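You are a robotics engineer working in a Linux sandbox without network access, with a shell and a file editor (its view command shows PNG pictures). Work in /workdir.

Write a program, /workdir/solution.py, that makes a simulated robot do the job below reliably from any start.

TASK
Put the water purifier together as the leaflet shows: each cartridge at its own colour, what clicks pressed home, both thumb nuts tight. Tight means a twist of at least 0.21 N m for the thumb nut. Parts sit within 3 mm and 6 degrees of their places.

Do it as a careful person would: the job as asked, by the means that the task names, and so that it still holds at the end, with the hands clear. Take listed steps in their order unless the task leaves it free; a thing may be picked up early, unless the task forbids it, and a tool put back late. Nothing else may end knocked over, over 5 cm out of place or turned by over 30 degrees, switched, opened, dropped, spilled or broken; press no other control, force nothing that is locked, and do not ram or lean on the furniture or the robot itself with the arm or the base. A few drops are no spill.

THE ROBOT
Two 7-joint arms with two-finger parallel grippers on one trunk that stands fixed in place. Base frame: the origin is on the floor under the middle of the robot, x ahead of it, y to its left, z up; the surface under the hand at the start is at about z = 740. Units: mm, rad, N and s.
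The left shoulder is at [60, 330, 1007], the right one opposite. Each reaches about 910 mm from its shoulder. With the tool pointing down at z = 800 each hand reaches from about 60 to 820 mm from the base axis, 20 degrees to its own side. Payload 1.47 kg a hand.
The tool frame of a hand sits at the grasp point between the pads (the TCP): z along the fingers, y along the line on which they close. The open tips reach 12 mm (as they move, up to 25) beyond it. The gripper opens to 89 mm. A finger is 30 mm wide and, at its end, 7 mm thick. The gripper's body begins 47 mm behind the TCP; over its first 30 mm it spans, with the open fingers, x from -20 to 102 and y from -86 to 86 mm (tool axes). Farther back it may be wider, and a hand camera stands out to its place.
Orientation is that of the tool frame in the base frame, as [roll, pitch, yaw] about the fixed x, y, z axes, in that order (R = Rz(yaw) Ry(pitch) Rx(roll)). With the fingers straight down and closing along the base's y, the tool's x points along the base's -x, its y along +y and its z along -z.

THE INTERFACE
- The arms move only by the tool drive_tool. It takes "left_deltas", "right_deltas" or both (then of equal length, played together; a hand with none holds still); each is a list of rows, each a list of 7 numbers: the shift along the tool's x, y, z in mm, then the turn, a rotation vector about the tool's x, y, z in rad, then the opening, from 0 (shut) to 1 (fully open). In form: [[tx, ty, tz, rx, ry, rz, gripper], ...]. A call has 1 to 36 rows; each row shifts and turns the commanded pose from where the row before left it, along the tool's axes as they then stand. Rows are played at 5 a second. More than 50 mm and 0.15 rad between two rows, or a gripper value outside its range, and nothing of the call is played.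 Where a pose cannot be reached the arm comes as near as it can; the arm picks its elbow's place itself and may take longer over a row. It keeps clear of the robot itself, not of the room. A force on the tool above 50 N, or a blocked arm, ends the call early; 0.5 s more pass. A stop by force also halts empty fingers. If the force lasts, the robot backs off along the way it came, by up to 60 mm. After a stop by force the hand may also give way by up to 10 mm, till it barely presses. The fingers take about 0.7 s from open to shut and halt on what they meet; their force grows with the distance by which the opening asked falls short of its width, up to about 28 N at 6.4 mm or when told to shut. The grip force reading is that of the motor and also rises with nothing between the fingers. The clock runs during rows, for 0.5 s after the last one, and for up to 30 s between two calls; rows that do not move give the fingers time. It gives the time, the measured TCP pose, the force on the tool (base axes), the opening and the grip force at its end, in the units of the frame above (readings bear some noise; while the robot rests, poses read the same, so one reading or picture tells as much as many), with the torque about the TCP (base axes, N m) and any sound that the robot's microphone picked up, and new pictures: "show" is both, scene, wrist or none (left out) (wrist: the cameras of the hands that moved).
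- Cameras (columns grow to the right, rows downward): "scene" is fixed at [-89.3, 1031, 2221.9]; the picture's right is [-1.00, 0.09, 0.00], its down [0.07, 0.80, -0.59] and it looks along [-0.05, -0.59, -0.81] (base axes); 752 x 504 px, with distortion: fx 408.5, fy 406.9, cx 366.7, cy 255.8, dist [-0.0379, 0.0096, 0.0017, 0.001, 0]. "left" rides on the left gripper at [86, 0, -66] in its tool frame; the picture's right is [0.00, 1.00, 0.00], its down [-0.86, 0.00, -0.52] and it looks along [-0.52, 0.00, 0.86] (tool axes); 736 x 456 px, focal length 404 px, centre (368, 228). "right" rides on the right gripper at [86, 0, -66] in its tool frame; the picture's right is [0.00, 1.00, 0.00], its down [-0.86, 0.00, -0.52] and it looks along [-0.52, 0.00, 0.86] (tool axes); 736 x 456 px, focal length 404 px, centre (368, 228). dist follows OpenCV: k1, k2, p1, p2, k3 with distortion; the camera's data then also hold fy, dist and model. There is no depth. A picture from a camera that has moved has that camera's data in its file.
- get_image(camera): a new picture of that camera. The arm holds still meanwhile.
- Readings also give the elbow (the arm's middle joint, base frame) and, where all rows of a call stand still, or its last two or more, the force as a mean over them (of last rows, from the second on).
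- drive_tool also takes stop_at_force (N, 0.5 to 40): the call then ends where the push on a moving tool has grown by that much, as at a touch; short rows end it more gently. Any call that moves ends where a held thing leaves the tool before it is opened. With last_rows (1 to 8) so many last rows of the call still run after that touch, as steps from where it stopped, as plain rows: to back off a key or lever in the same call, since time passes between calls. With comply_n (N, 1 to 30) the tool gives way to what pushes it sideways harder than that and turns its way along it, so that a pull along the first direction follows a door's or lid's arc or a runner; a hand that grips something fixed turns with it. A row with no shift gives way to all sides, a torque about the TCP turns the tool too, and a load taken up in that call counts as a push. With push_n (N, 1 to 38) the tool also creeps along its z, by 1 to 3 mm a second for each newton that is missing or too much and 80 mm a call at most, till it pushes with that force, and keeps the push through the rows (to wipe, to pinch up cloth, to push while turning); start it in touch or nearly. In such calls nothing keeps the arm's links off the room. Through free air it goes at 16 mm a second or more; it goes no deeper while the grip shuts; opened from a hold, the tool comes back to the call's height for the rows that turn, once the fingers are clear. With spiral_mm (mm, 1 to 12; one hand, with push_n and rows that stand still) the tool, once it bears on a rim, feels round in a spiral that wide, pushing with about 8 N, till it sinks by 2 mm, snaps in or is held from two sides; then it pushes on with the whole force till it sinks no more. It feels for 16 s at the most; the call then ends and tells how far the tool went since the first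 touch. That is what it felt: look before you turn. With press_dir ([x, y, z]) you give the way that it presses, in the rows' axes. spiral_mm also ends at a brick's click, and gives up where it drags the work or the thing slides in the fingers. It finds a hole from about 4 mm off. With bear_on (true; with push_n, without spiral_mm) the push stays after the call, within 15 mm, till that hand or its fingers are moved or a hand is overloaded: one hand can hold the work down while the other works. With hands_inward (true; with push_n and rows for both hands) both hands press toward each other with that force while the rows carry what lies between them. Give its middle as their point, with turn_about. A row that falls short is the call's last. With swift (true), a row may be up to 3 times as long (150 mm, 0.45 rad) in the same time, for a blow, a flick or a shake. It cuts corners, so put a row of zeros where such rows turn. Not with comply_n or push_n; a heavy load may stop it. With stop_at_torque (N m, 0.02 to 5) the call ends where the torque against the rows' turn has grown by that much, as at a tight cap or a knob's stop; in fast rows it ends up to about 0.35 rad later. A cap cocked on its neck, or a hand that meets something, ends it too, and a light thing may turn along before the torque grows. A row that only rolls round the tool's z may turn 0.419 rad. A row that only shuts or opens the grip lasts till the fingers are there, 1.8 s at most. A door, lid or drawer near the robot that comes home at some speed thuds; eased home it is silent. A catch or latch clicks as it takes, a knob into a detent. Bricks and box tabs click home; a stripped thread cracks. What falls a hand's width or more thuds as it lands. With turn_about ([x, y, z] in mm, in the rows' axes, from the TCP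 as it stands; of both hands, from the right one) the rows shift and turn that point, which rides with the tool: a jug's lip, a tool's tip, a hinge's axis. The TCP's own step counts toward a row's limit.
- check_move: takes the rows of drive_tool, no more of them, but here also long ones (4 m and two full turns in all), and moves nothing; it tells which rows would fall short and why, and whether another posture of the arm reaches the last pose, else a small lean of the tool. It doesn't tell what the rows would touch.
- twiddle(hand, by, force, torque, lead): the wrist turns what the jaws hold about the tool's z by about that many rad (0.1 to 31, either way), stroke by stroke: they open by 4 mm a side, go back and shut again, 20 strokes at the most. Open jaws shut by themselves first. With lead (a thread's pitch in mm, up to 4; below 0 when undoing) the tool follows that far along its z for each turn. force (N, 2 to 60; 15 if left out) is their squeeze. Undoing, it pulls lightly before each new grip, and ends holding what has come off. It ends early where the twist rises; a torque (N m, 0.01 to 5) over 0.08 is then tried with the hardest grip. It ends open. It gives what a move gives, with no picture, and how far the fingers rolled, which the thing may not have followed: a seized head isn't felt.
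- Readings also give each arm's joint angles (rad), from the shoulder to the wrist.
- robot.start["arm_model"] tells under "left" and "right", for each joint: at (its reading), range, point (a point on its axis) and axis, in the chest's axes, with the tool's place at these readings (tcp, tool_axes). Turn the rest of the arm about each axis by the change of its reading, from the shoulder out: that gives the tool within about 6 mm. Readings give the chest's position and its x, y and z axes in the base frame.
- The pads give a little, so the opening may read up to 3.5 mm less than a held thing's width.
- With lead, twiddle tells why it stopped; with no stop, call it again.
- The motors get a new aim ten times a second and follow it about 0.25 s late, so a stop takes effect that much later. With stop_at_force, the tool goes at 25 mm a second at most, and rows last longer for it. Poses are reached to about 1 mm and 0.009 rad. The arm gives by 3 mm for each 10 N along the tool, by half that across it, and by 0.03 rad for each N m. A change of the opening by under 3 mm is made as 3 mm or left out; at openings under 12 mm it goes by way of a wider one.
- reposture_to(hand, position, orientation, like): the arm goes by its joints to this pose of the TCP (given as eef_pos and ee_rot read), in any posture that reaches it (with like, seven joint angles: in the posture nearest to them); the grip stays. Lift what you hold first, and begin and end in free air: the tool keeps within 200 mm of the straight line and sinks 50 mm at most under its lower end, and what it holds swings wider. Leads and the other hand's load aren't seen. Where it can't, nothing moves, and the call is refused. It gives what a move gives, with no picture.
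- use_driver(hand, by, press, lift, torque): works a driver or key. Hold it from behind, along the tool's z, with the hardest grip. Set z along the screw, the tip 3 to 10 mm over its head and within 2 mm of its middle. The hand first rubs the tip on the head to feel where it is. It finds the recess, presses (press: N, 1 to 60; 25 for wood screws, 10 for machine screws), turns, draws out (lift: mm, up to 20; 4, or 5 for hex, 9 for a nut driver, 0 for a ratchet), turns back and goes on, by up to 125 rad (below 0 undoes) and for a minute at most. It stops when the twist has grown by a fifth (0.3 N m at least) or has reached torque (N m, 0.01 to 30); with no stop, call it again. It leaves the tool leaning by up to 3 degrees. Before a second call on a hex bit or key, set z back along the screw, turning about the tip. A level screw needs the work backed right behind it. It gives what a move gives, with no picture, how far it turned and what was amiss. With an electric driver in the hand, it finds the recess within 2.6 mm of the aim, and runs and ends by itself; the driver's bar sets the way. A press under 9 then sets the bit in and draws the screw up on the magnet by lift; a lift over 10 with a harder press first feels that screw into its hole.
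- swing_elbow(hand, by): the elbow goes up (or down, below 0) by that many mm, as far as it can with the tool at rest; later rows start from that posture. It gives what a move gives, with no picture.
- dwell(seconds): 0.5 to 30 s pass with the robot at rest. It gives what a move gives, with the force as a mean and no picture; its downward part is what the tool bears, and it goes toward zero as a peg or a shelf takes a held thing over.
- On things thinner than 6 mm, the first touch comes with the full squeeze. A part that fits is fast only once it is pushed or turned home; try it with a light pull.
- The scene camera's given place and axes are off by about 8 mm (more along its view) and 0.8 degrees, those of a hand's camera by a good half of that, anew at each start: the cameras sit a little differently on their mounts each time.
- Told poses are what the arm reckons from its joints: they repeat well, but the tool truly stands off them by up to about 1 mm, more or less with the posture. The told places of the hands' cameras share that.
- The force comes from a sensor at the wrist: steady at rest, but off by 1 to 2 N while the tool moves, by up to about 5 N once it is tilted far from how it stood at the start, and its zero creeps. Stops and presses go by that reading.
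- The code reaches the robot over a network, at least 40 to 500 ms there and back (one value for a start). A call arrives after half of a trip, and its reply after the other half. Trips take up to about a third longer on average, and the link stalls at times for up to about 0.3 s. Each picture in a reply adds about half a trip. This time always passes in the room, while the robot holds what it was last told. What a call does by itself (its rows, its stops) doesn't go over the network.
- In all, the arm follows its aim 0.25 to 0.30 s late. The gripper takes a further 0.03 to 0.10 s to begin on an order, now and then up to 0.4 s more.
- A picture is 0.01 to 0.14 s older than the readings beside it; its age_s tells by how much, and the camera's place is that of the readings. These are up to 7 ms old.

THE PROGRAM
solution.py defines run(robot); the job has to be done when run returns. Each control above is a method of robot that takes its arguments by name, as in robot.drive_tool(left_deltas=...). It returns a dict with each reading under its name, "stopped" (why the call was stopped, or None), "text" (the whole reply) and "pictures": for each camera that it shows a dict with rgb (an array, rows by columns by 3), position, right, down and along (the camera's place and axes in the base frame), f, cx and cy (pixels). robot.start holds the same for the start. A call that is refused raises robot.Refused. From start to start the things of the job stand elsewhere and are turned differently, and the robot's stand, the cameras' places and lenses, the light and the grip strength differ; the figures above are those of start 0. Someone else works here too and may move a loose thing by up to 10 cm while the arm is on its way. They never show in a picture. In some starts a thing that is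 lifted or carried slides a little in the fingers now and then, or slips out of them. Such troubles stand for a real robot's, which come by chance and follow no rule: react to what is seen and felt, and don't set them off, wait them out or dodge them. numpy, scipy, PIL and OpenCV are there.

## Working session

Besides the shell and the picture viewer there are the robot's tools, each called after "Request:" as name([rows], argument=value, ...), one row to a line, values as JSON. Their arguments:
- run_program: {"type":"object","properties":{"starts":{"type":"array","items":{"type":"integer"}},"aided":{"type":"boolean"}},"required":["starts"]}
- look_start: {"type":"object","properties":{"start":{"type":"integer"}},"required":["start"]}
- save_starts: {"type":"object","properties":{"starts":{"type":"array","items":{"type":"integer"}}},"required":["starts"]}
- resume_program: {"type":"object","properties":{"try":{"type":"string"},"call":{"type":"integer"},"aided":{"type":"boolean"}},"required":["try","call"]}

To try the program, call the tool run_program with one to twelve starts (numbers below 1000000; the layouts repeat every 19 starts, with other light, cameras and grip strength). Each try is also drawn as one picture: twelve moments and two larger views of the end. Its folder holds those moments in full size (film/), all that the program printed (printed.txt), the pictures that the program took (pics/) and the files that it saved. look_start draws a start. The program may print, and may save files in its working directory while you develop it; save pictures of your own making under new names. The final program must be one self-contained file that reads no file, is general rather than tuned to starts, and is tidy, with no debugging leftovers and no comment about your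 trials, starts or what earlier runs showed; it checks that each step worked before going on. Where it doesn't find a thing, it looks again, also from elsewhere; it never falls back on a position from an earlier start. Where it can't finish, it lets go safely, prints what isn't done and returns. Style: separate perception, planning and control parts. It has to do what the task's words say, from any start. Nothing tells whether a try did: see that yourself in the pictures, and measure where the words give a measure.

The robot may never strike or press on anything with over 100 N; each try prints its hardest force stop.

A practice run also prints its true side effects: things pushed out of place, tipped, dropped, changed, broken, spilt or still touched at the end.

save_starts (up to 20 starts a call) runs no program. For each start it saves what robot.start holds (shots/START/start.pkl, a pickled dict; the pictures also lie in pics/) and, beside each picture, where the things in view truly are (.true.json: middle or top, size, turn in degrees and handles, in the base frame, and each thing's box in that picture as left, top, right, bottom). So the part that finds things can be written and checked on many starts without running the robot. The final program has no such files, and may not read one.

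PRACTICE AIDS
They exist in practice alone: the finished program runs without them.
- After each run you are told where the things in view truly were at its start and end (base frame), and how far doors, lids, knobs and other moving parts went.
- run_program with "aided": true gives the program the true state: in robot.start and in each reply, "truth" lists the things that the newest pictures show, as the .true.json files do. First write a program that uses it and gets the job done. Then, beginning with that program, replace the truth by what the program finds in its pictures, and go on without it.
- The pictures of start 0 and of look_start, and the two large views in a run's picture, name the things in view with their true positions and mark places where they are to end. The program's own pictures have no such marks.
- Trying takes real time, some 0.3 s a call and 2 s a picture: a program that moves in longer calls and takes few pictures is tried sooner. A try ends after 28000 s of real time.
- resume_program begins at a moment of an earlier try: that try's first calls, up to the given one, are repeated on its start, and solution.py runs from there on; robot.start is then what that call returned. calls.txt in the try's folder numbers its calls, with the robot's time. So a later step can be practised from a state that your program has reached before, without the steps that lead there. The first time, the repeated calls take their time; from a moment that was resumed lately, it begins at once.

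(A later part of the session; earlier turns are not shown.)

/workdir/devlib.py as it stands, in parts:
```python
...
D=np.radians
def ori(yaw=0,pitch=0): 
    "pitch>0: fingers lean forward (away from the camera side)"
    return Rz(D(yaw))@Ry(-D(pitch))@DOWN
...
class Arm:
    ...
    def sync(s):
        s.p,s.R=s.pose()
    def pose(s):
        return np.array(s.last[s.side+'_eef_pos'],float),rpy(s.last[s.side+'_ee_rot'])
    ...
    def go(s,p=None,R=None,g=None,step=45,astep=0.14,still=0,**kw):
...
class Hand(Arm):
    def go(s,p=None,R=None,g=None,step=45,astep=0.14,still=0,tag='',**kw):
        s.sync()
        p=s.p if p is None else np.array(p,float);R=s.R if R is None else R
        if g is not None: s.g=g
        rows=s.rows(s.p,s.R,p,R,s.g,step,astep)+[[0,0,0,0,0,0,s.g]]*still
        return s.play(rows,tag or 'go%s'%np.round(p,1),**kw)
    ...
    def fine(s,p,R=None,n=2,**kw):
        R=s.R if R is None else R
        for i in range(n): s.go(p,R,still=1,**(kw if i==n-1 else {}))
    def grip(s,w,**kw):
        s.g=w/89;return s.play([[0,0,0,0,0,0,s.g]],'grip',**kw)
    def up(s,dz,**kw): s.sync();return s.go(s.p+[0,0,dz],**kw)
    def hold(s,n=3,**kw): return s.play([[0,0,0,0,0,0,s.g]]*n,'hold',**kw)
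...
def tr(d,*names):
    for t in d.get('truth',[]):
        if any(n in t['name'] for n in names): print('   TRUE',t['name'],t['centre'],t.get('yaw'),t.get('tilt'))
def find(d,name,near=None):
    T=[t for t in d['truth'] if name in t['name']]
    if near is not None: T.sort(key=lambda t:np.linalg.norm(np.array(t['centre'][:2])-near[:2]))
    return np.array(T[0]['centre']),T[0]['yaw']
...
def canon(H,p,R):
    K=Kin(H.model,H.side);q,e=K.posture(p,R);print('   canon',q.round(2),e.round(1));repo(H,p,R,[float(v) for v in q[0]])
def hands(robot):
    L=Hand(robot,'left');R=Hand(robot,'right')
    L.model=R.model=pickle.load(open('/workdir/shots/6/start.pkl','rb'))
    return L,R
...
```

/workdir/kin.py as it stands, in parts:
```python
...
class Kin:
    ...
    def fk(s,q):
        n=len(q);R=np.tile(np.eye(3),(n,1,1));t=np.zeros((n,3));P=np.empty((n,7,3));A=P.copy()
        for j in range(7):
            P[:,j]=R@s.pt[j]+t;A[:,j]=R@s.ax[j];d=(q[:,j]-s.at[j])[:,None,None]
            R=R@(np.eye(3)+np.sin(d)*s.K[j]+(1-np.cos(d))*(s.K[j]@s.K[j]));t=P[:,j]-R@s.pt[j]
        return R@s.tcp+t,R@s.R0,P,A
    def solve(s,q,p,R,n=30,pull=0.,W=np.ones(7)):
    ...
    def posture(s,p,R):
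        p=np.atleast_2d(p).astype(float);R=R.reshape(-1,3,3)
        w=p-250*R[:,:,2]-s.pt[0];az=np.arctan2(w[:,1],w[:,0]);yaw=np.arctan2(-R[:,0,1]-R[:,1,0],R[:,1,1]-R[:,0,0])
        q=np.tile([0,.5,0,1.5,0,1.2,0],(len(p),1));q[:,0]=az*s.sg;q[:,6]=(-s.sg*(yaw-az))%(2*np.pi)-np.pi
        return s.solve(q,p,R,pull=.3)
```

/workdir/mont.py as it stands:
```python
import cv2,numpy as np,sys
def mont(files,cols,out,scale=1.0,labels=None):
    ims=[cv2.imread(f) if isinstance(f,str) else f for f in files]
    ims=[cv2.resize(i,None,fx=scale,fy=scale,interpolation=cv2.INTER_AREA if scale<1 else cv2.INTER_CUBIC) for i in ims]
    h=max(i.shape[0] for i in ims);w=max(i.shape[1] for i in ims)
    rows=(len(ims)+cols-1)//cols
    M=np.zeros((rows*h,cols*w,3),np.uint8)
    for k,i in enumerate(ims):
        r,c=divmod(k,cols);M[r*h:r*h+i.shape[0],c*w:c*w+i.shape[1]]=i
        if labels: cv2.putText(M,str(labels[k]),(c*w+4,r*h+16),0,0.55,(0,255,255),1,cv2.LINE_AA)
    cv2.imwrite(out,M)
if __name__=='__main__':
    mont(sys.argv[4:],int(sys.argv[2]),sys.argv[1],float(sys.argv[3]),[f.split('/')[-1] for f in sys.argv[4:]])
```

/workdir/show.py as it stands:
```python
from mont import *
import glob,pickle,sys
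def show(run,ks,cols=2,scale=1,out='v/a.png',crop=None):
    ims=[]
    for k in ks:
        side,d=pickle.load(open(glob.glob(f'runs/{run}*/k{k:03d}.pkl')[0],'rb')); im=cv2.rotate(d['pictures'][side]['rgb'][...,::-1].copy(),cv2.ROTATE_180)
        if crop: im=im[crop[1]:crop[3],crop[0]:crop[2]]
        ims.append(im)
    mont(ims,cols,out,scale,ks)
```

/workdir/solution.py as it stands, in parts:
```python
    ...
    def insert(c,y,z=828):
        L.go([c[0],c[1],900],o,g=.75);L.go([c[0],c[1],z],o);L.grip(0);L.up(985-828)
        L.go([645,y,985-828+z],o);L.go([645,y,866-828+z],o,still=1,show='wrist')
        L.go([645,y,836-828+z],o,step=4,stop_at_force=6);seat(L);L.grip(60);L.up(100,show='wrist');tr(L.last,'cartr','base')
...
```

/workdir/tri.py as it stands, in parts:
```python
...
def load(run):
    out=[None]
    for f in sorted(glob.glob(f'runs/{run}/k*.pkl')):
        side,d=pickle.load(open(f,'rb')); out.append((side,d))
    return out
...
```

Request:
run_program(starts=[6], aided=true)

```text
start 6: the program ran to its end; ended at 133 s after 61 calls; force stops 1, the hardest at 54 N; side effects: none; picture: runs/012_start6/film.png
truly, at the start (base frame, mm): clamp bar middle [755.0, 65.0, 764.0], turned -90.0 degrees; drip grid middle [524.0, -266.0, 759.0], turned 117.0 degrees; sediment cartridge middle [695.0, 385.0, 799.0], turned -90.0 degrees; carbon cartridge middle [605.0, 300.0, 799.0], turned -90.0 degrees; membrane cartridge middle [605.0, 385.0, 799.0], turned -90.0 degrees; mineral cartridge middle [694.0, 273.0, 772.0], turned -27.0 degrees; link piece middle [772.0, -308.0, 759.0], turned 146.0 degrees; link piece middle [712.0, -210.0, 759.0], turned -12.0 degrees; thumb nut middle [434.0, 231.0, 747.0], turned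 -161.0 degrees; thumb nut middle [539.0, 335.0, 756.0], turned 46.0 degrees; spout middle [605.0, -250.0, 800.0], turned -90.0 degrees; flow knob middle [666.0, -316.0, 760.0], turned -95.0 degrees; purifier base middle [609.0, 65.0, 823.0], turned -90.0 degrees; brown purifier board middle [655.0, 65.0, 751.0], turned -90.0 degrees
truly, at the end (base frame, mm): clamp bar middle [755.0, 65.0, 764.0], turned -90.0 degrees; drip grid middle [524.0, -266.0, 759.0], turned 117.0 degrees; sediment cartridge middle [645.0, 155.0, 812.0], turned -90.0 degrees; carbon cartridge middle [643.0, 98.0, 817.0], turned -89.0 degrees; membrane cartridge middle [645.0, 35.0, 812.0], turned -90.0 degrees; mineral cartridge middle [436.0, 78.0, 763.0], turned 31.0 degrees; link piece middle [772.0, -308.0, 759.0], turned 146.0 degrees; link piece middle [712.0, -210.0, 759.0], turned -12.0 degrees; thumb nut middle [434.0, 231.0, 747.0], turned -161.0 degrees; thumb nut middle [539.0, 335.0, 756.0], turned 46.0 degrees; spout middle [605.0, -249.0, 800.0], turned -90.0 degrees; flow knob middle [666.0, -316.0, 760.0], turned -95.0 degrees; blue shorts middle [620.0, 591.0, 777.0], its own corners (two of the hem, then the upper outer ends) [[609.0, 546.0, 745.0], [739.0, 555.0, 745.0], [738.0, 659.0, 750.0], [590.0, 685.0, 746.0]], the middle of its top edge [695.0, 612.0, 745.0], 18% lying open; purifier base middle [608.0, 65.0, 823.0], turned -90.0 degrees
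1, the hardest at 54 N']
   q [0.574, -0.035, 0.017, 2.131, -0.003, 1.049, -0.981]
go[436.  78. 900.] t 105.5 p [436.0, 77.7, 899.7] [3.14, -0.003, -1.572] F [0.1, -0.7, -0.2] T [0.09, 0.02, 0.01] w 67.2 0.0 ['stops so far: 1, the hardest at 54 N']
go[436.  78. 819.] t 106.4 p [436.7, 77.9, 819.4] [3.14, -0.003, -1.564] F [0.4, -0.4, -0.3] T [0.04, 0.05, 0.01] w 67.2 0.0 ['stops so far: 1, the hardest at 54 N']
grip t 107.8 p [436.2, 78.4, 819.3] [3.14, -0.003, -1.564] F [0.1, -0.3, 0.1] T [0.03, 0.01, 0.0] w 0.0 21.1 ['stops so far: 1, the hardest at 54 N']
go[436.2  78.4 976.3] t 109.2 p [435.5, 77.9, 975.2] [3.14, -0.003, -1.564] F [0.3, -0.5, -0.7] T [0.06, 0.06, 0.0] w 0.0 21.4 ['stops so far: 1, the hardest at 54 N']
go[645. -25. 976.] t 111.2 p [644.3, -25.0, 975.9] [-3.14, -0.002, -1.573] F [-0.1, -0.4, -0.7] T [0.05, -0.02, 0.0] w 0.0 20.7 ['stops so far: 1, the hardest at 54 N']
go[645. -25. 857.] t 112.6 p [645.9, -25.1, 857.5] [3.138, 0.003, -1.573] F [0.4, -0.4, -0.6] T [0.04, 0.06, 0.0] w 0.0 21.7 ['stops so far: 1, the hardest at 54 N']
go[645. -25. 827.] t 114.8 p [645.2, -25.0, 827.8] [-3.136, 0.004, -1.572] F [0.1, -0.1, 0.1] T [0.0, 0.02, 0.01] w 0.0 21.4 ['stops so far: 1, the hardest at 54 N']
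hold t 123.8 p [642.6, -30.1, 785.4] [-3.102, 0.002, -1.599] F [-1.0, 0.2, 2.2] T [0.01, 0.1, -0.01] w 0.0 21.3 ['the left tool went since the first touch: [-4.0, -3.1, -5.4]', 'stops so far: 1, the hardest at 54 N', 'stopped in row 3 (left hand): it sank and bears again, or is held from two sides; the commanded pose is now the measured one']
hold t 126.4 p [643.0, -30.3, 785.2] [-3.102, 0.001, -1.6] F [-14.9, 8.6, 24.8] T [0.17, 0.46, -0.04] w 0.0 21.5 ['stops so far: 1, the hardest at 54 N']
grip t 129.0 p [643.4, -30.4, 786.9] [-3.107, 0.002, -1.597] F [-0.5, 0.3, 3.7] T [0.03, 0.0, 0.02] w 58.4 0.0 ['stops so far: 1, the hardest at 54 N']
go[643.4 -30.4 886.9] t 130.3 p [643.3, -30.9, 869.5] [-3.098, 0.002, -1.606] F [0.3, -0.3, -0.1] T [0.01, 0.04, 0.0] w 60.8 0.1 ['stops so far: 1, the hardest at 54 N']
   TRUE sediment cartridge [645.0, 155.0, 812.0] -90.0 0
   TRUE carbon cartridge [643.0, 98.0, 817.0] -89.0 4
   TRUE membrane cartridge [645.0, 35.0, 812.0] -90.0 0
   TRUE mineral cartridge [436.0, 78.0, 763.0] 31.0 90
   TRUE purifier base [608.0, 65.0, 823.0] -90.0 0
go[ 400.  330. 1050.] t 133.3 p [398.2, 329.7, 1050.7] [-3.142, -0.002, -2.086] F [0.1, -0.5, -0.5] T [0.06, 0.02, 0.0] w 60.8 0.1 ['stops so far: 1, the hardest at 54 N']
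```

```bash
cd /workdir && cut -c1-330 runs/012_start6/printed.txt | sed -e "s/, 'stops so far.*//" | grep -v -E "^   TRUE (pur|mem|sed)" | sed -n '1,20p;44,75p'; python -c "
from show import *
show('012',[1,2,7,8,9,10,11,12],3,.7)"
```

```text
go[ 330. -330. 1050.] t 1.8 p [329.4, -330.3, 1049.8] [-3.14, 0.0, 2.44] F [0.1, 0.4, 0.7] T [-0.06, 0.0, 0.0] w 88.8 0.1 []
   canon [[ 0.05  0.25 -0.    1.7  -0.    1.2  -1.52]] [0.]
reposture_to t 4.2 p [605.5, 299.9, 979.8] [3.14, -0.003, -1.573] F [-0.1, -0.2, 0.0] T [0.02, -0.02, 0.0] w 88.8 0.1 []
   q [0.042, 0.25, 0.012, 1.689, 0.0, 1.204, -1.517]
go[605. 300. 900.] t 5.3 p [603.9, 300.3, 899.4] [-3.142, 0.005, -1.573] F [0.0, -0.3, -0.2] T [0.03, 0.0, 0.0] w 66.8 0.0 []
go[605. 300. 828.] t 6.5 p [606.0, 300.0, 828.8] [3.14, -0.002, -1.564] F [-0.1, -0.2, 0.1] T [0.02, -0.02, 0.0] w 66.8 0.0 []
grip t 8.0 p [606.0, 300.1, 828.9] [3.14, -0.002, -1.564] F [-0.5, -0.1, 0.1] T [0.0, -0.08, 0.0] w 46.0 27.2 []
go[606.  300.1 985.9] t 9.5 p [604.9, 300.1, 986.0] [-3.14, -0.004, -1.564] F [0.1, -0.2, -1.2] T [0.02, 0.01, -0.01] w 46.0 27.8 []
go[645.  95. 985.] t 11.1 p [645.2, 95.0, 984.1] [-3.14, 0.003, -1.571] F [-0.1, 0.2, -1.2] T [-0.04, -0.03, 0.0] w 46.0 27.5 []
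go[645.  95. 866.] t 12.6 p [644.4, 94.8, 866.1] [-3.14, 0.003, -1.572] F [0.0, -0.4, -1.7] T [0.06, 0.0, 0.0] w 46.0 27.6 []
go[645.  95. 836.] t 14.4 p [644.8, 94.5, 850.4] [-3.14, 0.002, -1.572] F [0.7, -0.3, -4.6] T [-0.05, -0.07, 0.02] w 46.0 27.0 ["stopped in row 6 (left hand): the force on the tool changed by as much as was asked; the commanded pose now lies on the row's line, as far along as the tool got"]
hold t 31.8 p [643.4, 100.1, 846.2] [-3.124, -0.014, -1.565] F [3.4, -4.8, 6.0] T [0.0, -0.32, -0.11] w 46.0 28.7 ['the left tool went since the first touch: [-1.9, 4.9, -0.8]']
hold t 34.4 p [643.8, 100.4, 846.0] [-3.128, -0.017, -1.548] F [-5.1, 0.4, 23.0] T [-0.1, 0.26, -0.19] w 46.0 28.0 []
grip t 36.2 p [643.8, 100.3, 846.0] [-3.127, -0.016, -1.547] F [-0.2, -0.1, -0.4] T [-0.01, -0.03, 0.0] w 60.0 0.1 []
go[643.8 100.3 946. ] t 37.6 p [641.7, 103.5, 925.4] [3.139, -0.005, -1.538] F [-0.1, 0.1, 0.1] T [-0.03, -0.02, 0.0] w 60.0 0.1 []
   TRUE carbon cartridge [644.0, 99.0, 817.0] -89.0 5
   TRUE mineral cartridge [694.0, 273.0, 772.0] -27.0 90
go[605. 385. 980.] t 39.9 p [606.3, 385.0, 980.7] [3.14, 0.0, -1.539] F [-0.3, -0.2, 0.0] T [0.0, -0.05, -0.01] w 60.0 0.1 []
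go[605. 385. 900.] t 41.1 p [604.2, 384.5, 899.1] [-3.141, -0.002, -1.574] F [-0.3, 0.1, -0.3] T [-0.03, -0.03, 0.0] w 67.2 0.1 []
go[605. 385. 828.] t 42.0 p [606.3, 384.9, 829.2] [-3.14, -0.002, -1.574] F [-0.3, -0.1, -0.2] T [0.0, -0.04, -0.01] w 67.2 0.1 []
   canon [[ 0.06  0.65 -0.    1.04 -0.    1.45  1.16]] [0.]
reposture_to t 81.8 p [703.9, 292.4, 996.7] [-3.141, 0.002, 1.098] F [-0.3, -0.1, -0.4] T [0.0, -0.04, 0.0] w 60.0 0.0 []
   q [0.07, 0.653, -0.019, 1.038, 0.014, 1.45, 1.15]
go[704.  292.6 866. ] t 83.2 p [704.1, 293.3, 864.7] [-3.14, 0.003, 1.098] F [-0.3, 0.0, 0.0] T [-0.02, -0.03, 0.0] w 67.2 0.0 []
go[704.  292.6 776. ] t 87.3 p [704.7, 292.7, 776.8] [3.14, -0.002, 1.103] F [0.0, -0.4, 0.1] T [0.04, 0.0, 0.01] w 67.2 0.1 []
grip t 88.9 p [704.8, 292.7, 776.9] [3.14, -0.002, 1.103] F [0.3, -0.3, -0.2] T [0.04, 0.03, 0.0] w 44.8 28.1 []
go[704.8 292.7 946.9] t 90.4 p [704.3, 291.6, 946.9] [3.14, -0.003, 1.103] F [0.2, -0.4, -1.7] T [0.07, 0.01, 0.0] w 44.8 27.7 []
go[430. 200. 900.] t 92.4 p [429.5, 200.1, 899.5] [3.142, -0.005, 1.569] F [0.0, -0.2, -1.7] T [0.05, 0.01, 0.0] w 44.8 27.9 []
go[400. 150. 880.] t 95.4 p [400.4, 150.6, 880.9] [-0.382, 1.562, -1.946] F [0.4, -0.5, -1.9] T [-0.05, 0.01, -0.07] w 44.8 27.2 []
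   TRUE mineral cartridge [401.0, 145.0, 903.0] 79.0 179
go[400. 150. 825.] t 96.7 p [403.0, 142.7, 841.2] [3.122, 1.487, 1.561] F [1.0, -0.9, 0.4] T [0.09, 0.01, -0.11] w 44.8 28.0 ['stops so far: 1, the hardest at 54 N', 'stopped in row 2 (left hand): the force on the tool passed its limit at 54 N (the readings are from after the stop); the commanded pose is now the measured one']
go[400. 150. 800.] t 97.5 p [402.5, 142.7, 840.8] [3.126, 1.49, 1.564] F [0.8, -1.0, -0.4] T [0.01, -0.01, -0.09] w 44.8 27.6 ['stops so far: 1, the hardest at 54 N', "stopped in row 1 (left hand): the force on the tool changed by as much as was asked; the commanded pose now lies on the row's line, as far along as the tool got"]
hold t 98.5 p [402.5, 142.7, 840.8] [3.131, 1.49, 1.569] F [0.7, -0.7, -1.1] T [0.01, -0.02, -0.08] w 44.8 27.8 ['stops so far: 1, the hardest at 54 N']
grip t 99.7 p [402.2, 142.1, 841.2] [3.14, 1.494, 1.578] F [0.4, -0.2, -0.4] T [-0.08, 0.01, -0.06] w 70.0 0.1 ['stops so far: 1, the hardest at 54 N']
go[401.6 211.9 866.6] t 100.7 p [400.5, 212.4, 866.6] [3.136, 1.492, 1.576] F [0.1, -0.5, -0.6] T [-0.12, 0.0, -0.02] w 70.0 0.0 ['stops so far: 1, the hardest at 54 N']
   TRUE mineral cartridge [436.0, 78.0, 763.0] 31.0 90
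go[400.5 212.4 966.6] t 102.0 p [401.2, 212.9, 966.3] [3.14, 1.494, 1.578] F [0.0, -0.7, -0.8] T [-0.13, 0.01, -0.01] w 70.0 0.1 ['stops so far: 1, the hardest at 54 N']
   canon [[ 0.59 -0.04 -0.    2.14 -0.    1.04 -0.98]] [0.]
reposture_to t 104.5 p [436.0, 77.8, 950.4] [-3.141, 0.004, -1.574] F [-0.2, -0.1, -0.5] T [0.0, -0.03, 0.01] w 70.0 0.0 ['stops so far: 1, the hardest at 54 N']
   q [0.574, -0.035, 0.017, 2.131, -0.003, 1.049, -0.981]
go[436.  78. 900.] t 105.5 p [436.0, 77.7, 899.7] [3.14, -0.003, -1.572] F [0.1, -0.7, -0.2] T [0.09, 0.02, 0.01] w 67.2 0.0 ['stops so far: 1, the hardest at 54 N']
go[436.  78. 819.] t 106.4 p [436.7, 77.9, 819.4] [3.14, -0.003, -1.564] F [0.4, -0.4, -0.3] T [0.04, 0.05, 0.01] w 67.2 0.0 ['stops so far: 1, the hardest at 54 N']
grip t 107.8 p [436.2, 78.4, 819.3] [3.14, -0.003, -1.564] F [0.1, -0.3, 0.1] T [0.03, 0.01, 0.0] w 0.0 21.1 ['stops so far: 1, the hardest at 54 N']
go[436.2  78.4 976.3] t 109.2 p [435.5, 77.9, 975.2] [3.14, -0.003, -1.564] F [0.3, -0.5, -0.7] T [0.06, 0.06, 0.0] w 0.0 21.4 ['stops so far: 1, the hardest at 54 N']
go[645. -25. 976.] t 111.2 p [644.3, -25.0, 975.9] [-3.14, -0.002, -1.573] F [-0.1, -0.4, -0.7] T [0.05, -0.02, 0.0] w 0.0 20.7 ['stops so far: 1, the hardest at 54 N']
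go[645. -25. 857.] t 112.6 p [645.9, -25.1, 857.5] [3.138, 0.003, -1.573] F [0.4, -0.4, -0.6] T [0.04, 0.06, 0.0] w 0.0 21.7 ['stops so far: 1, the hardest at 54 N']
go[645. -25. 827.] t 114.8 p [645.2, -25.0, 827.8] [-3.136, 0.004, -1.572] F [0.1, -0.1, 0.1] T [0.0, 0.02, 0.01] w 0.0 21.4 ['stops so far: 1, the hardest at 54 N']
hold t 123.8 p [642.6, -30.1, 785.4] [-3.102, 0.002, -1.599] F [-1.0, 0.2, 2.2] T [0.01, 0.1, -0.01] w 0.0 21.3 ['the left tool went since the first touch: [-4.0, -3.1, -5.4]'
hold t 126.4 p [643.0, -30.3, 785.2] [-3.102, 0.001, -1.6] F [-14.9, 8.6, 24.8] T [0.17, 0.46, -0.04] w 0.0 21.5 ['stops so far: 1, the hardest at 54 N']
grip t 129.0 p [643.4, -30.4, 786.9] [-3.107, 0.002, -1.597] F [-0.5, 0.3, 3.7] T [0.03, 0.0, 0.02] w 58.4 0.0 ['stops so far: 1, the hardest at 54 N']
go[643.4 -30.4 886.9] t 130.3 p [643.3, -30.9, 869.5] [-3.098, 0.002, -1.606] F [0.3, -0.3, -0.1] T [0.01, 0.04, 0.0] w 60.8 0.1 ['stops so far: 1, the hardest at 54 N']
   TRUE carbon cartridge [643.0, 98.0, 817.0] -89.0 4
```

View /workdir/v/a.png

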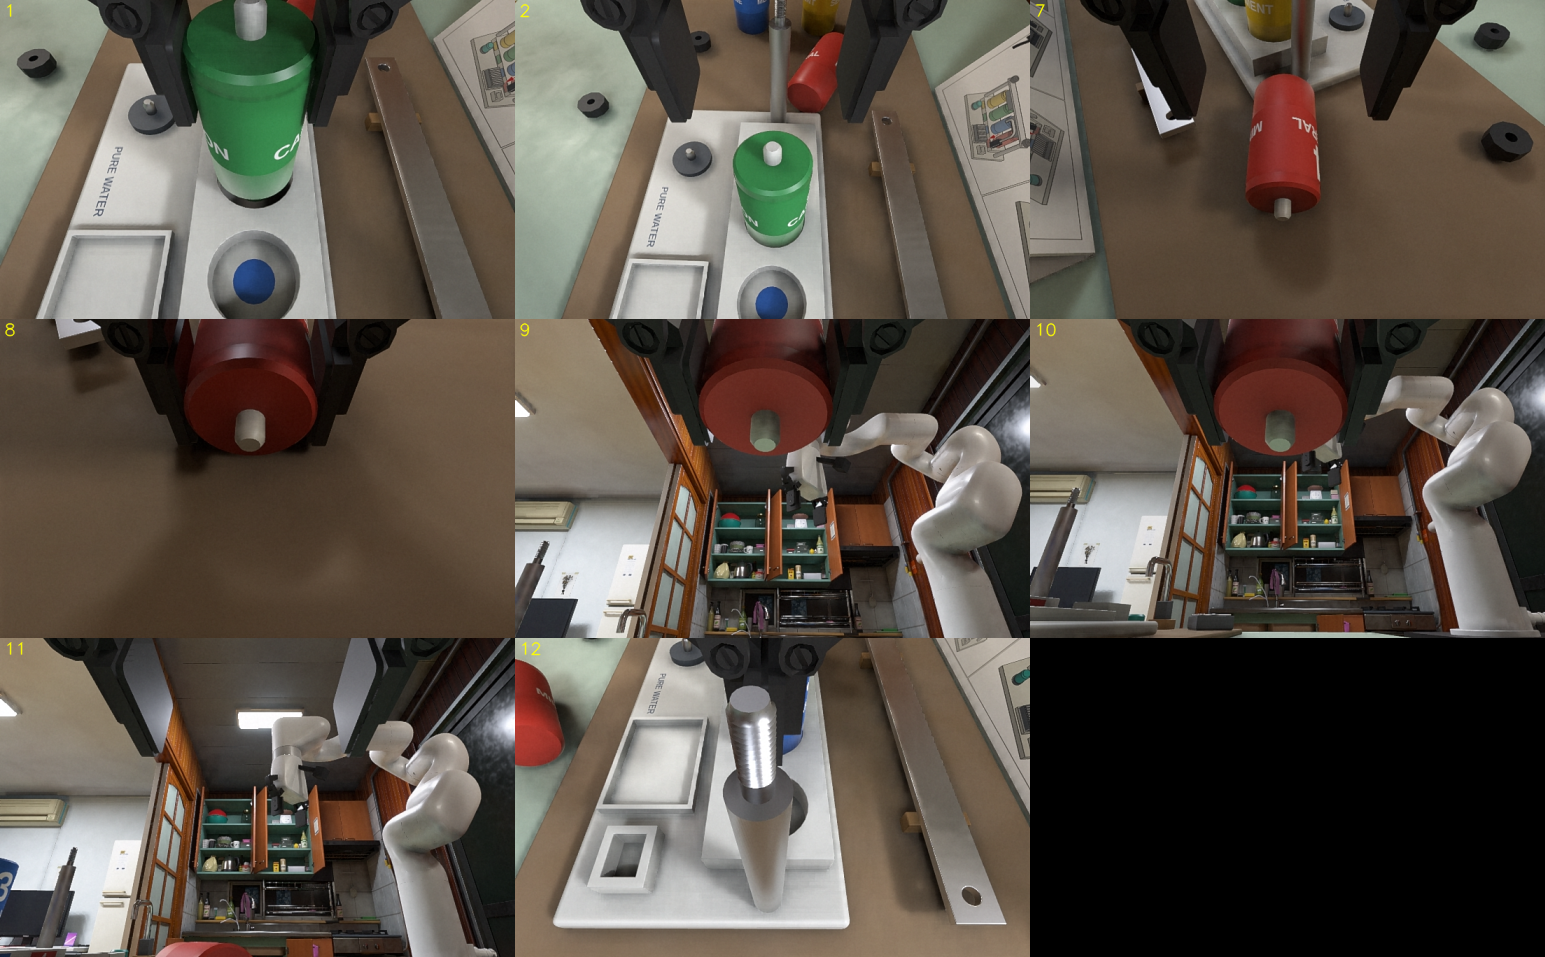

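```bash
cd /workdir && grep -n "" runs/012_start6/calls.txt | sed -n '38,48p' | cut -c1-150; cat >> devlib.py <<'E'
def simulate(K,q,poses):
    q=np.array(q,float)[None];p0,R0,_,_=K.fk(q);p0=p0[0];R0=R0[0]
    for p,R in poses:
        rv=Rot.from_matrix(R0.T@R).as_rotvec();worst=0;p=np.array(p,float)
        for u in np.linspace(0,1,20): q,e=K.solve(q,p0+(p-p0)*u,R0@Rot.from_rotvec(rv*u).as_matrix(),4);worst=max(worst,e[0])
        P=K.fk(q)[2][0];print('  sim',p,q[0].round(2),'err',round(worst,1),'elbow',P[3].round(),'j6',P[5].round());p0,R0=p,R
E
python - <<'E'
import os,sys;os.chdir('/workdir');sys.path.insert(0,'.')
from devlib import *
np.set_printoptions(precision=2,suppress=True,linewidth=200)
st=pickle.load(open('shots/6/start.pkl','rb'));K=Kin(st,'left')
q=K.posture([430,200,900],ori(270,0))[0][0]
for y,p in((90,[400,100,815]),(120,[430,100,815]),(270,[400,350,815]),(240,[420,350,815])):
    print(y);simulate(K,q,[([430,200,900],ori(180,0)),([430,200,900],ori(y,0)),(np.add(p,[0,0,70]),ori(y,-90)),(p,ori(y,-90))])
E
```

```text
38:38 87.3 s drive_tool
39:39 88.9 s drive_tool
40:40 90.4 s drive_tool
41:41 92.4 s drive_tool
42:42 95.4 s drive_tool
43:43 96.7 s drive_tool
44:44 97.5 s drive_tool
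45:45 98.5 s drive_tool
46:46 99.7 s drive_tool
47:47 100.7 s drive_tool
48:48 102.0 s drive_tool
90
  sim [430. 200. 900.] [ 0.47 -0.17 -0.13  2.43 -0.03  0.88  0.36] err 0.0 elbow [  65.  335. 1305.] j6 [ 359.  227. 1147.]
  sim [430. 200. 900.] [ 0.6  -0.18 -0.26  2.43 -0.06  0.88 -1.19] err 0.0 elbow [  67.  342. 1304.] j6 [ 359.  228. 1147.]
  sim [400. 100. 885.] [ 0.62  0.44 -0.68  2.51  1.64  1.83 -2.86] err 0.0 elbow [ 211.  263. 1255.] j6 [379. 347. 958.]
  sim [400. 100. 815.] [ 0.54  0.71 -0.58  2.42  1.7   1.92 -3.  ] err 0.0 elbow [ 267.  238. 1201.] j6 [389. 347. 890.]
120
  sim [430. 200. 900.] [ 0.47 -0.17 -0.13  2.43 -0.03  0.88  0.36] err 0.0 elbow [  65.  335. 1305.] j6 [ 359.  227. 1147.]
  sim [430. 200. 900.] [ 0.56 -0.17 -0.22  2.43 -0.05  0.88 -0.67] err 0.0 elbow [  66.  339. 1304.] j6 [ 359.  228. 1147.]
  sim [430. 100. 885.] [ 1.54 -1.98 -1.9   2.87  0.5  -0.38 -2.53] err 0.3 elbow [103. 592. 874.] j6 [269. 292. 947.]
  sim [430. 100. 815.] [ 1.48 -1.99 -2.14  2.76  0.42 -0.23 -2.67] err 2.1 elbow [ 82. 588. 861.] j6 [276. 297. 882.]
270
  sim [430. 200. 900.] [ 0.47 -0.17 -0.13  2.43 -0.03  0.88  0.36] err 0.0 elbow [  65.  335. 1305.] j6 [ 359.  227. 1147.]
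  sim [430. 200. 900.] [ 0.34 -0.17  0.    2.43 -0.    0.88  1.91] err 0.0 elbow [  62.  329. 1305.] j6 [ 358.  225. 1147.]
  sim [400. 350. 885.] [ 0.49  0.49  0.13  2.25 -1.01  1.85  2.84] err 0.0 elbow [ 219.  237. 1241.] j6 [377. 103. 957.]
  sim [400. 350. 815.] [ 0.5   0.7   0.12  2.17 -1.02  1.78  2.95] err 0.0 elbow [ 259.  215. 1197.] j6 [386. 103. 890.]
240
  sim [430. 200. 900.] [ 0.47 -0.17 -0.13  2.43 -0.03  0.88  0.36] err 0.0 elbow [  65.  335. 1305.] j6 [ 359.  227. 1147.]
  sim [430. 200. 900.] [ 0.38 -0.17 -0.04  2.43 -0.01  0.88  1.39] err 0.0 elbow [  63.  331. 1305.] j6 [ 358.  226. 1147.]
  sim [420. 350. 885.] [ 0.34  0.3   0.35  2.62 -1.44  1.71  2.92] err 0.0 elbow [ 181.  268. 1272.] j6 [282. 145. 959.]
  sim [420. 350. 815.] [ 0.39  0.58  0.28  2.51 -1.48  1.73  3.02] err 20.2 elbow [ 243.  239. 1224.] j6 [293. 138. 891.]
```

```bash
cd /workdir && cat > solution.py <<'E'
import sys; sys.path.insert(0,'/workdir')
from devlib import *
def push(H,depth,f=25,**kw):
    H.sync();d=H.go(H.p+[0,0,-depth],step=4,stop_at_force=f,**kw);H.hold(2);return d
def run(robot):
    L,R=hands(robot);L.g=0
    L.go([400,150,790],ori(290,0));L.go([400,150,755],step=4,stop_at_force=4);L.grip(70);L.up(80,show='wrist');tr(L.last,'mineral')
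    c,_=find(L.last,'mineral');a=D(110);ax=np.array([np.cos(a),np.sin(a),0]);c=c+ax*15+[0,0,5];o=ori(110,-45)
    L.go(c+[0,0,140],ori(200,0));canon(L,c-90*o[:,2],o);L.hold(1,show='wrist')
    L.go(c,o,step=20,stop_at_force=10);L.grip(0,show='wrist');L.up(90)
    L.go([430,150,850],ori(180,45),show='wrist');tr(L.last,'mineral');print(L.last['left_joint angles'])
    L.go([430,150,818]);L.go([430,150,795],step=4,stop_at_force=4);L.hold(2,show='wrist');tr(L.last,'mineral');L.grip(70)
    L.go(L.p-70*L.R[:,2]+[0,0,20],show='wrist');tr(L.last,'mineral')
    c,_=find(L.last,'mineral')
    o=ori(90,0)
    L.up(80);canon(L,[c[0],c[1],950],o)
    z=819;y=-25
    L.go([c[0],c[1],900],o,g=.75,show='wrist');L.go([c[0],c[1],z],o);L.grip(0);L.up(985-828)
    L.go([645,y,985],o);L.go([645,y,866],o,still=1,show='wrist')
    push(L,60,28,comply_n=3);L.grip(60);L.up(100,show='wrist');tr(L.last,'cartr','base')
    L.go([644,98,940],o);L.go([644,98,846],o);L.grip(0);L.go([645,95,846],o,still=1);tr(L.last,'carb')
    push(L,50,28);L.grip(60);L.up(100,show='wrist');tr(L.last,'cartr','base')
    L.go([400,330,1050],ori(60,0))
E
```

```text
(no output)
```

Request:
resume_program(try="runs/012_start6", call=41, aided=true)

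```text
start 6: the program ran to its end; ended at 156 s after 37 calls; force stops 0; side effects: none; picture: runs/013_start6/film.png
truly, at the start (base frame, mm): clamp bar middle [755.0, 65.0, 764.0], turned -90.0 degrees; drip grid middle [524.0, -266.0, 759.0], turned 117.0 degrees; sediment cartridge middle [695.0, 385.0, 799.0], turned -90.0 degrees; carbon cartridge middle [605.0, 300.0, 799.0], turned -90.0 degrees; membrane cartridge middle [605.0, 385.0, 799.0], turned -90.0 degrees; mineral cartridge middle [694.0, 273.0, 772.0], turned -27.0 degrees; link piece middle [772.0, -308.0, 759.0], turned 146.0 degrees; link piece middle [712.0, -210.0, 759.0], turned -12.0 degrees; thumb nut middle [434.0, 231.0, 747.0], turned -161.0 degrees; thumb nut middle [539.0, 335.0, 756.0], turned 46.0 degrees; spout middle [605.0, -250.0, 800.0], turned -90.0 degrees; flow knob middle [666.0, -316.0, 760.0], turned -95.0 degrees; purifier base middle [609.0, 65.0, 823.0], turned -90.0 degrees; brown purifier board middle [655.0, 65.0, 751.0], turned -90.0 degrees
truly, at the end (base frame, mm): clamp bar middle [755.0, 65.0, 764.0], turned -90.0 degrees; drip grid middle [524.0, -266.0, 759.0], turned 117.0 degrees; sediment cartridge middle [645.0, 155.0, 812.0], turned -90.0 degrees; carbon cartridge middle [646.0, 95.0, 812.0], turned -89.0 degrees; membrane cartridge middle [646.0, 35.0, 812.0], turned -90.0 degrees; link piece middle [772.0, -308.0, 759.0], turned 146.0 degrees; link piece middle [712.0, -210.0, 759.0], turned -12.0 degrees; thumb nut middle [434.0, 231.0, 747.0], turned -161.0 degrees; thumb nut middle [539.0, 335.0, 756.0], turned 46.0 degrees; spout middle [605.0, -249.0, 800.0], turned -90.0 degrees; flow knob middle [666.0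, -316.0, 760.0], turned -95.0 degrees; blue shorts middle [620.0, 591.0, 777.0], its own corners (two of the hem, then the upper outer ends) [[609.0, 546.0, 745.0], [739.0, 555.0, 745.0], [738.0, 659.0, 750.0], [590.0, 685.0, 746.0]], the middle of its top edge [695.0, 612.0, 745.0], 18% lying open; purifier base middle [609.0, 65.0, 823.0], turned -90.0 degrees
-1.0, -0.2, 0.5] T [0.0, -0.11, 0.03] w 45.2 27.3 ['heard: snap', "stopped in row 12 (left hand): the force on the tool changed by as much as was asked; the commanded pose now lies on the row's line, as far along as the tool got"]
hold t 138.6 p [645.2, -25.8, 839.9] [3.137, -0.003, -1.571] F [-1.0, 0.5, 1.0] T [0.04, 0.03, -0.06] w 45.2 27.7 []
grip t 140.4 p [645.4, -25.9, 837.4] [3.134, -0.004, -1.571] F [0.2, -0.6, -0.3] T [0.07, 0.04, 0.01] w 59.6 0.1 []
go[645.4 -25.9 937.4] t 141.7 p [645.3, -26.2, 938.7] [3.138, -0.005, -1.571] F [0.2, -0.4, 0.0] T [0.03, 0.04, 0.0] w 59.6 0.0 []
   TRUE sediment cartridge [645.0, 155.0, 812.0] -90.0 0
   TRUE carbon cartridge [644.0, 98.0, 817.0] -89.0 4
   TRUE membrane cartridge [645.0, 35.0, 812.0] -90.0 0
   TRUE mineral cartridge [645.0, -25.0, 812.0] 11.0 0
   TRUE purifier base [609.0, 65.0, 823.0] -90.0 0
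go[644.  98. 940.] t 143.7 p [644.2, 97.4, 939.3] [3.136, 0.005, -1.571] F [-0.3, -0.7, -0.4] T [0.08, -0.05, 0.01] w 59.6 0.1 []
go[644.  98. 846.] t 145.7 p [643.8, 97.5, 846.1] [-3.139, -0.004, -1.57] F [0.0, -0.1, -0.1] T [0.0, -0.01, 0.0] w 59.6 0.1 []
grip t 147.2 p [643.9, 98.5, 847.3] [-3.139, -0.004, -1.57] F [-0.5, 0.1, 1.5] T [-0.02, -0.02, -0.03] w 46.0 27.5 []
go[645.  95. 846.] t 148.2 p [644.2, 98.0, 847.4] [3.136, 0.003, -1.571] F [-4.1, 4.2, 5.5] T [0.16, 0.3, -0.04] w 46.0 27.8 []
   TRUE carbon cartridge [645.0, 98.0, 818.0] -89.0 4
go[644.2  98.  797.4] t 150.5 p [645.6, 93.7, 838.4] [3.14, 0.0, -1.573] F [1.6, -1.1, -0.1] T [-0.07, 0.05, -0.09] w 46.0 27.8 ['heard: snap', "stopped in row 9 (left hand): the force on the tool changed by as much as was asked; the commanded pose now lies on the row's line, as far along as the tool got"]
hold t 151.5 p [645.6, 93.7, 838.5] [3.14, 0.0, -1.573] F [0.9, -3.0, -0.1] T [-0.04, -0.01, 0.0] w 46.0 27.1 []
grip t 152.5 p [644.7, 94.7, 839.7] [-3.141, 0.0, -1.573] F [-0.1, -0.3, -0.3] T [0.02, -0.02, 0.0] w 60.0 0.1 []
go[644.7  94.7 939.7] t 153.8 p [645.1, 94.6, 940.0] [-3.141, -0.002, -1.573] F [0.1, -0.2, 0.1] T [0.02, 0.01, 0.01] w 60.0 0.1 []
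   TRUE sediment cartridge [645.0, 155.0, 812.0] -90.0 0
   TRUE carbon cartridge [646.0, 95.0, 812.0] -89.0 0
   TRUE membrane cartridge [646.0, 35.0, 812.0] -90.0 0
   TRUE mineral cartridge [645.0, -25.0, 812.0] 11.0 0
   TRUE purifier base [609.0, 65.0, 823.0] -90.0 0
go[ 400.  330. 1050.] t 156.2 p [399.8, 328.6, 1050.2] [3.138, 0.003, -2.094] F [0.1, -0.9, -0.4] T [0.09, 0.01, -0.01] w 60.0 0.1 []
```

```bash
cd /workdir && cat > pr.sh <<'E'
sed -e "s/; the commanded pose.*//" -e "s/stopped in row/S/" -e "s/(.\{4,5\} hand): //" -e "s/the force on the tool changed by as much as was asked/force/" runs/$1*/printed.txt | cut -c1-${2:-260}
E
bash pr.sh 013 | grep -v -E "^   TRUE (pur|mem|sed)" | sed -n '1,38p'; tail -2 runs/013_start6/calls.txt; python -c "
from show import *
show('013',[1,2,3,4,5,6,7,8,9],3,.7)"
```

```text
go[400. 150. 790.] t 93.6 p [401.4, 150.1, 790.1] [-3.14, 0.007, 1.917] F [-0.4, -0.5, -2.0] T [0.1, -0.04, 0.0] w 44.8 27.5 []
go[400. 150. 755.] t 95.7 p [401.6, 149.7, 767.7] [-3.14, 0.005, 1.925] F [-0.2, 0.0, -0.3] T [0.08, -0.01, 0.01] w 44.8 28.0 ["S 8 force
grip t 96.7 p [400.5, 149.7, 767.9] [-3.14, 0.005, 1.925] F [-0.2, -0.4, -0.2] T [0.05, -0.03, 0.01] w 70.0 0.0 []
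go[400.5 149.7 847.9] t 97.7 p [400.3, 149.9, 847.8] [3.142, 0.007, 1.925] F [0.4, -0.3, -0.5] T [0.03, 0.06, 0.02] w 70.0 0.1 []
   TRUE mineral cartridge [409.0, 128.0, 763.0] 20.0 90
go[403.9 142.1 908. ] t 100.7 p [404.4, 142.4, 908.0] [-3.141, -0.003, 0.346] F [-0.2, -0.1, -0.2] T [0.0, -0.03, 0.01] w 70.0 0.0 []
   canon [[ 0.08 -0.21  0.    2.84  1.43  0.71 -2.38]] [0.]
reposture_to t 105.1 p [381.8, 201.8, 832.0] [3.136, -0.788, -1.219] F [0.0, -0.4, 0.0] T [0.02, 0.0, 0.02] w 70.0 0.0 []
   q [0.115, -0.209, -0.037, 2.833, 1.417, 0.703, -2.372]
hold t 105.9 p [381.8, 201.6, 832.1] [3.136, -0.785, -1.22] F [0.0, -0.3, 0.0] T [0.01, 0.0, 0.01] w 70.0 0.0 []
go[403.9 142.1 768. ] t 110.1 p [404.4, 142.5, 768.3] [-3.138, -0.789, -1.225] F [0.2, -0.4, -0.4] T [-0.01, 0.01, 0.01] w 70.0 0.0 []
grip t 111.8 p [404.1, 142.3, 768.0] [-3.14, -0.789, -1.225] F [-0.1, -0.6, -0.5] T [-0.01, -0.02, 0.03] w 45.2 27.6 []
go[404.1 142.3 858. ] t 112.8 p [403.5, 142.1, 857.8] [-3.137, -0.785, -1.223] F [-0.2, -0.6, -2.1] T [0.0, -0.04, 0.02] w 45.2 27.8 []
go[430. 150. 850.] t 116.2 p [431.3, 149.8, 850.5] [-3.141, 0.785, -0.003] F [0.3, -0.4, -1.5] T [0.02, 0.02, -0.03] w 45.2 28.0 []
   TRUE mineral cartridge [426.0, 150.0, 836.0] 11.0 0
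[0.127, 0.576, 0.232, 1.67, 0.133, 1.649, 0.328]
go[430. 150. 818.] t 117.2 p [429.9, 149.9, 817.3] [3.14, 0.784, -0.005] F [0.1, -0.2, -2.0] T [0.01, 0.06, -0.02] w 45.2 27.9 []
go[430. 150. 795.] t 118.8 p [429.5, 149.9, 805.4] [3.14, 0.784, -0.004] F [0.2, 0.0, -0.7] T [0.04, 0.07, -0.02] w 45.2 27.9 ["S 5 force
hold t 119.8 p [429.5, 149.8, 805.4] [3.14, 0.784, -0.004] F [0.1, -0.2, 0.1] T [0.06, 0.01, -0.03] w 45.2 27.6 []
   TRUE mineral cartridge [425.0, 150.0, 791.0] 11.0 0
grip t 120.8 p [429.5, 149.8, 805.4] [3.14, 0.784, -0.004] F [0.3, -0.2, -0.1] T [0.01, 0.04, -0.02] w 69.6 0.1 []
go[478.9 149.7 875. ] t 121.8 p [479.3, 150.8, 875.2] [3.14, 0.782, -0.003] F [-0.3, -0.3, -0.6] T [0.01, 0.05, -0.03] w 69.6 0.0 []
   TRUE mineral cartridge [425.0, 150.0, 790.0] 11.0 0
go[479.3 150.8 955.2] t 122.8 p [479.3, 150.8, 954.7] [-3.141, 0.782, -0.003] F [-0.3, -0.2, -0.5] T [-0.01, 0.01, -0.02] w 69.6 0.1 []
   canon [[ 0.46 -0.19 -0.    2.3  -0.    1.04 -1.11]] [0.]
reposture_to t 125.3 p [424.8, 149.6, 949.9] [-3.142, 0.002, -1.572] F [0.3, -0.3, -0.4] T [0.03, 0.05, 0.01] w 69.6 0.0 []
   q [0.452, -0.187, 0.007, 2.293, 0.0, 1.037, -1.112]
go[425. 150. 900.] t 126.2 p [425.0, 150.3, 900.2] [3.14, 0.004, -1.571] F [-0.3, -0.6, 0.0] T [0.07, -0.04, 0.01] w 66.4 0.0 []
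go[425. 150. 819.] t 127.3 p [425.7, 149.0, 819.3] [3.14, -0.005, -1.571] F [0.2, -0.3, -0.3] T [0.05, 0.02, 0.0] w 66.4 0.1 []
grip t 129.0 p [425.6, 149.8, 819.1] [-3.141, -0.007, -1.571] F [-0.1, -0.4, -0.1] T [0.06, 0.04, 0.0] w 45.2 27.5 []
go[425.6 149.8 976.1] t 130.4 p [424.5, 149.7, 975.4] [-3.141, -0.007, -1.571] F [-0.3, 0.0, -2.3] T [-0.02, -0.04, 0.0] w 45.2 27.9 []
go[645. -25. 985.] t 133.4 p [645.3, -24.9, 986.1] [-3.136, 0.004, -1.571] F [0.2, -0.3, -1.7] T [0.02, 0.03, 0.0] w 45.2 28.1 []
go[645. -25. 866.] t 134.8 p [645.1, -25.2, 865.5] [3.138, 0.0, -1.571] F [0.0, -0.1, -2.2] T [-0.01, 0.0, 0.01] w 45.2 28.2 []
go[645.1 -25.2 805.5] t 137.6 p [645.2, -25.8, 839.9] [3.137, -0.005, -1.571] F [-1.0, -0.2, 0.5] T [0.0, -0.11, 0.03] w 45.2 27.3 ['heard: snap', "S 12 force
hold t 138.6 p [645.2, -25.8, 839.9] [3.137, -0.003, -1.571] F [-1.0, 0.5, 1.0] T [0.04, 0.03, -0.06] w 45.2 27.7 []
grip t 140.4 p [645.4, -25.9, 837.4] [3.134, -0.004, -1.571] F [0.2, -0.6, -0.3] T [0.07, 0.04, 0.01] w 59.6 0.1 []
go[645.4 -25.9 937.4] t 141.7 p [645.3, -26.2, 938.7] [3.138, -0.005, -1.571] F [0.2, -0.4, 0.0] T [0.03, 0.04, 0.0] w 59.6 0.0 []
   TRUE carbon cartridge [644.0, 98.0, 817.0] -89.0 4
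77 153.8 s drive_tool
78 156.2 s drive_tool
```

View /workdir/v/a.png

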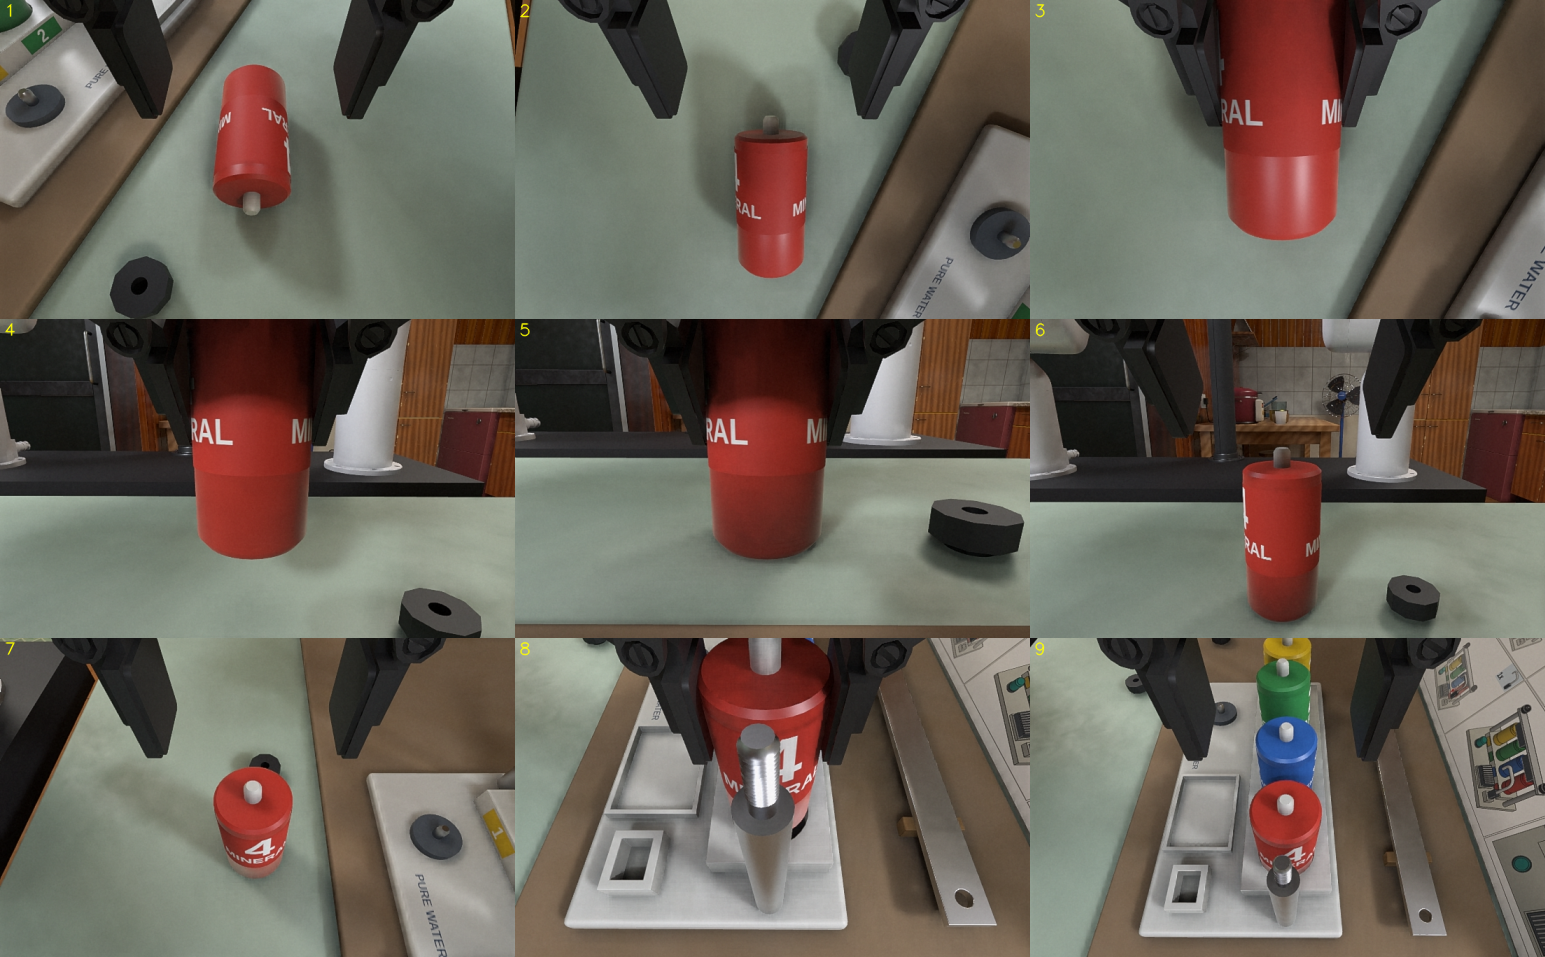

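```bash
cd /workdir && cat >> devlib.py <<'E'
def push(H,depth,f=25,**kw):
    H.sync();d=H.go(H.p+[0,0,-depth],step=4,stop_at_force=f,tag='push',**kw);return d
def low(o,z,xy,t=24.7):
    "TCP such that the lowest pad corner is at z and the pad's tip region is over xy"
    s=abs(o[2,0]);c=-o[2,2];h=t*c+15.5*s
    g=(t-8)*o[:,2]-np.sign(o[2,0])*o[:,0]*min(8,20*s)
    return np.array([xy[0]-g[0],xy[1]-g[1],z+h])
E
cat > solution.py <<'E'
import sys; sys.path.insert(0,'/workdir')
from devlib import *
def run(robot):
    L,R=hands(robot)
    for c,yaw,pitch,y in(([772,-308],146-180,0,5),([712,-210],-192,-25,125)):
        o=ori(yaw,pitch);p=low(o,752,c)
        canon(R,p+[0,0,170] if pitch else p+[-30,0,170],o);R.go(p+[0,0,70],o,g=.55,still=1,show='wrist')
        R.go(p,o,step=20,stop_at_force=10);R.go(p,o,still=1);R.grip(0,show='wrist');R.up(60)
        o=ori(-90,pitch);p=low(o,749.5+103+3,[645,y])
        R.go([620,-200,960],o);R.go(p+[0,0,90],o);R.fine(p+[0,0,18],o,show='wrist');tr(R.last,'link')
        push(R,12,6);push(R,45,28,comply_n=3);R.hold(1,show='wrist');tr(R.last,'link');R.grip(45);R.up(70,show='wrist');tr(R.last,'link')
    R.go([400,-330,1050],ori(-60,0))
    o=ori(90,-35);p=low(o,753,[755,65])
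    canon(L,p+[-30,0,200],o);L.go(p+[0,0,70],o,g=.55,still=1,show='wrist')
    L.go(p,o,step=20,stop_at_force=10);L.fine(p,o);L.grip(0,show='wrist');L.up(40);L.hold(3,show='wrist');tr(L.last,'bar')
    L.go(p+[-20,0,160],o);L.go(p+[-110,0,160],o);L.fine(p+[-110,0,142],o,show='wrist');tr(L.last,'bar','base')
    push(L,40,6);L.hold(2,show='wrist');tr(L.last,'bar','base')
E
```

```text
(no output)
```

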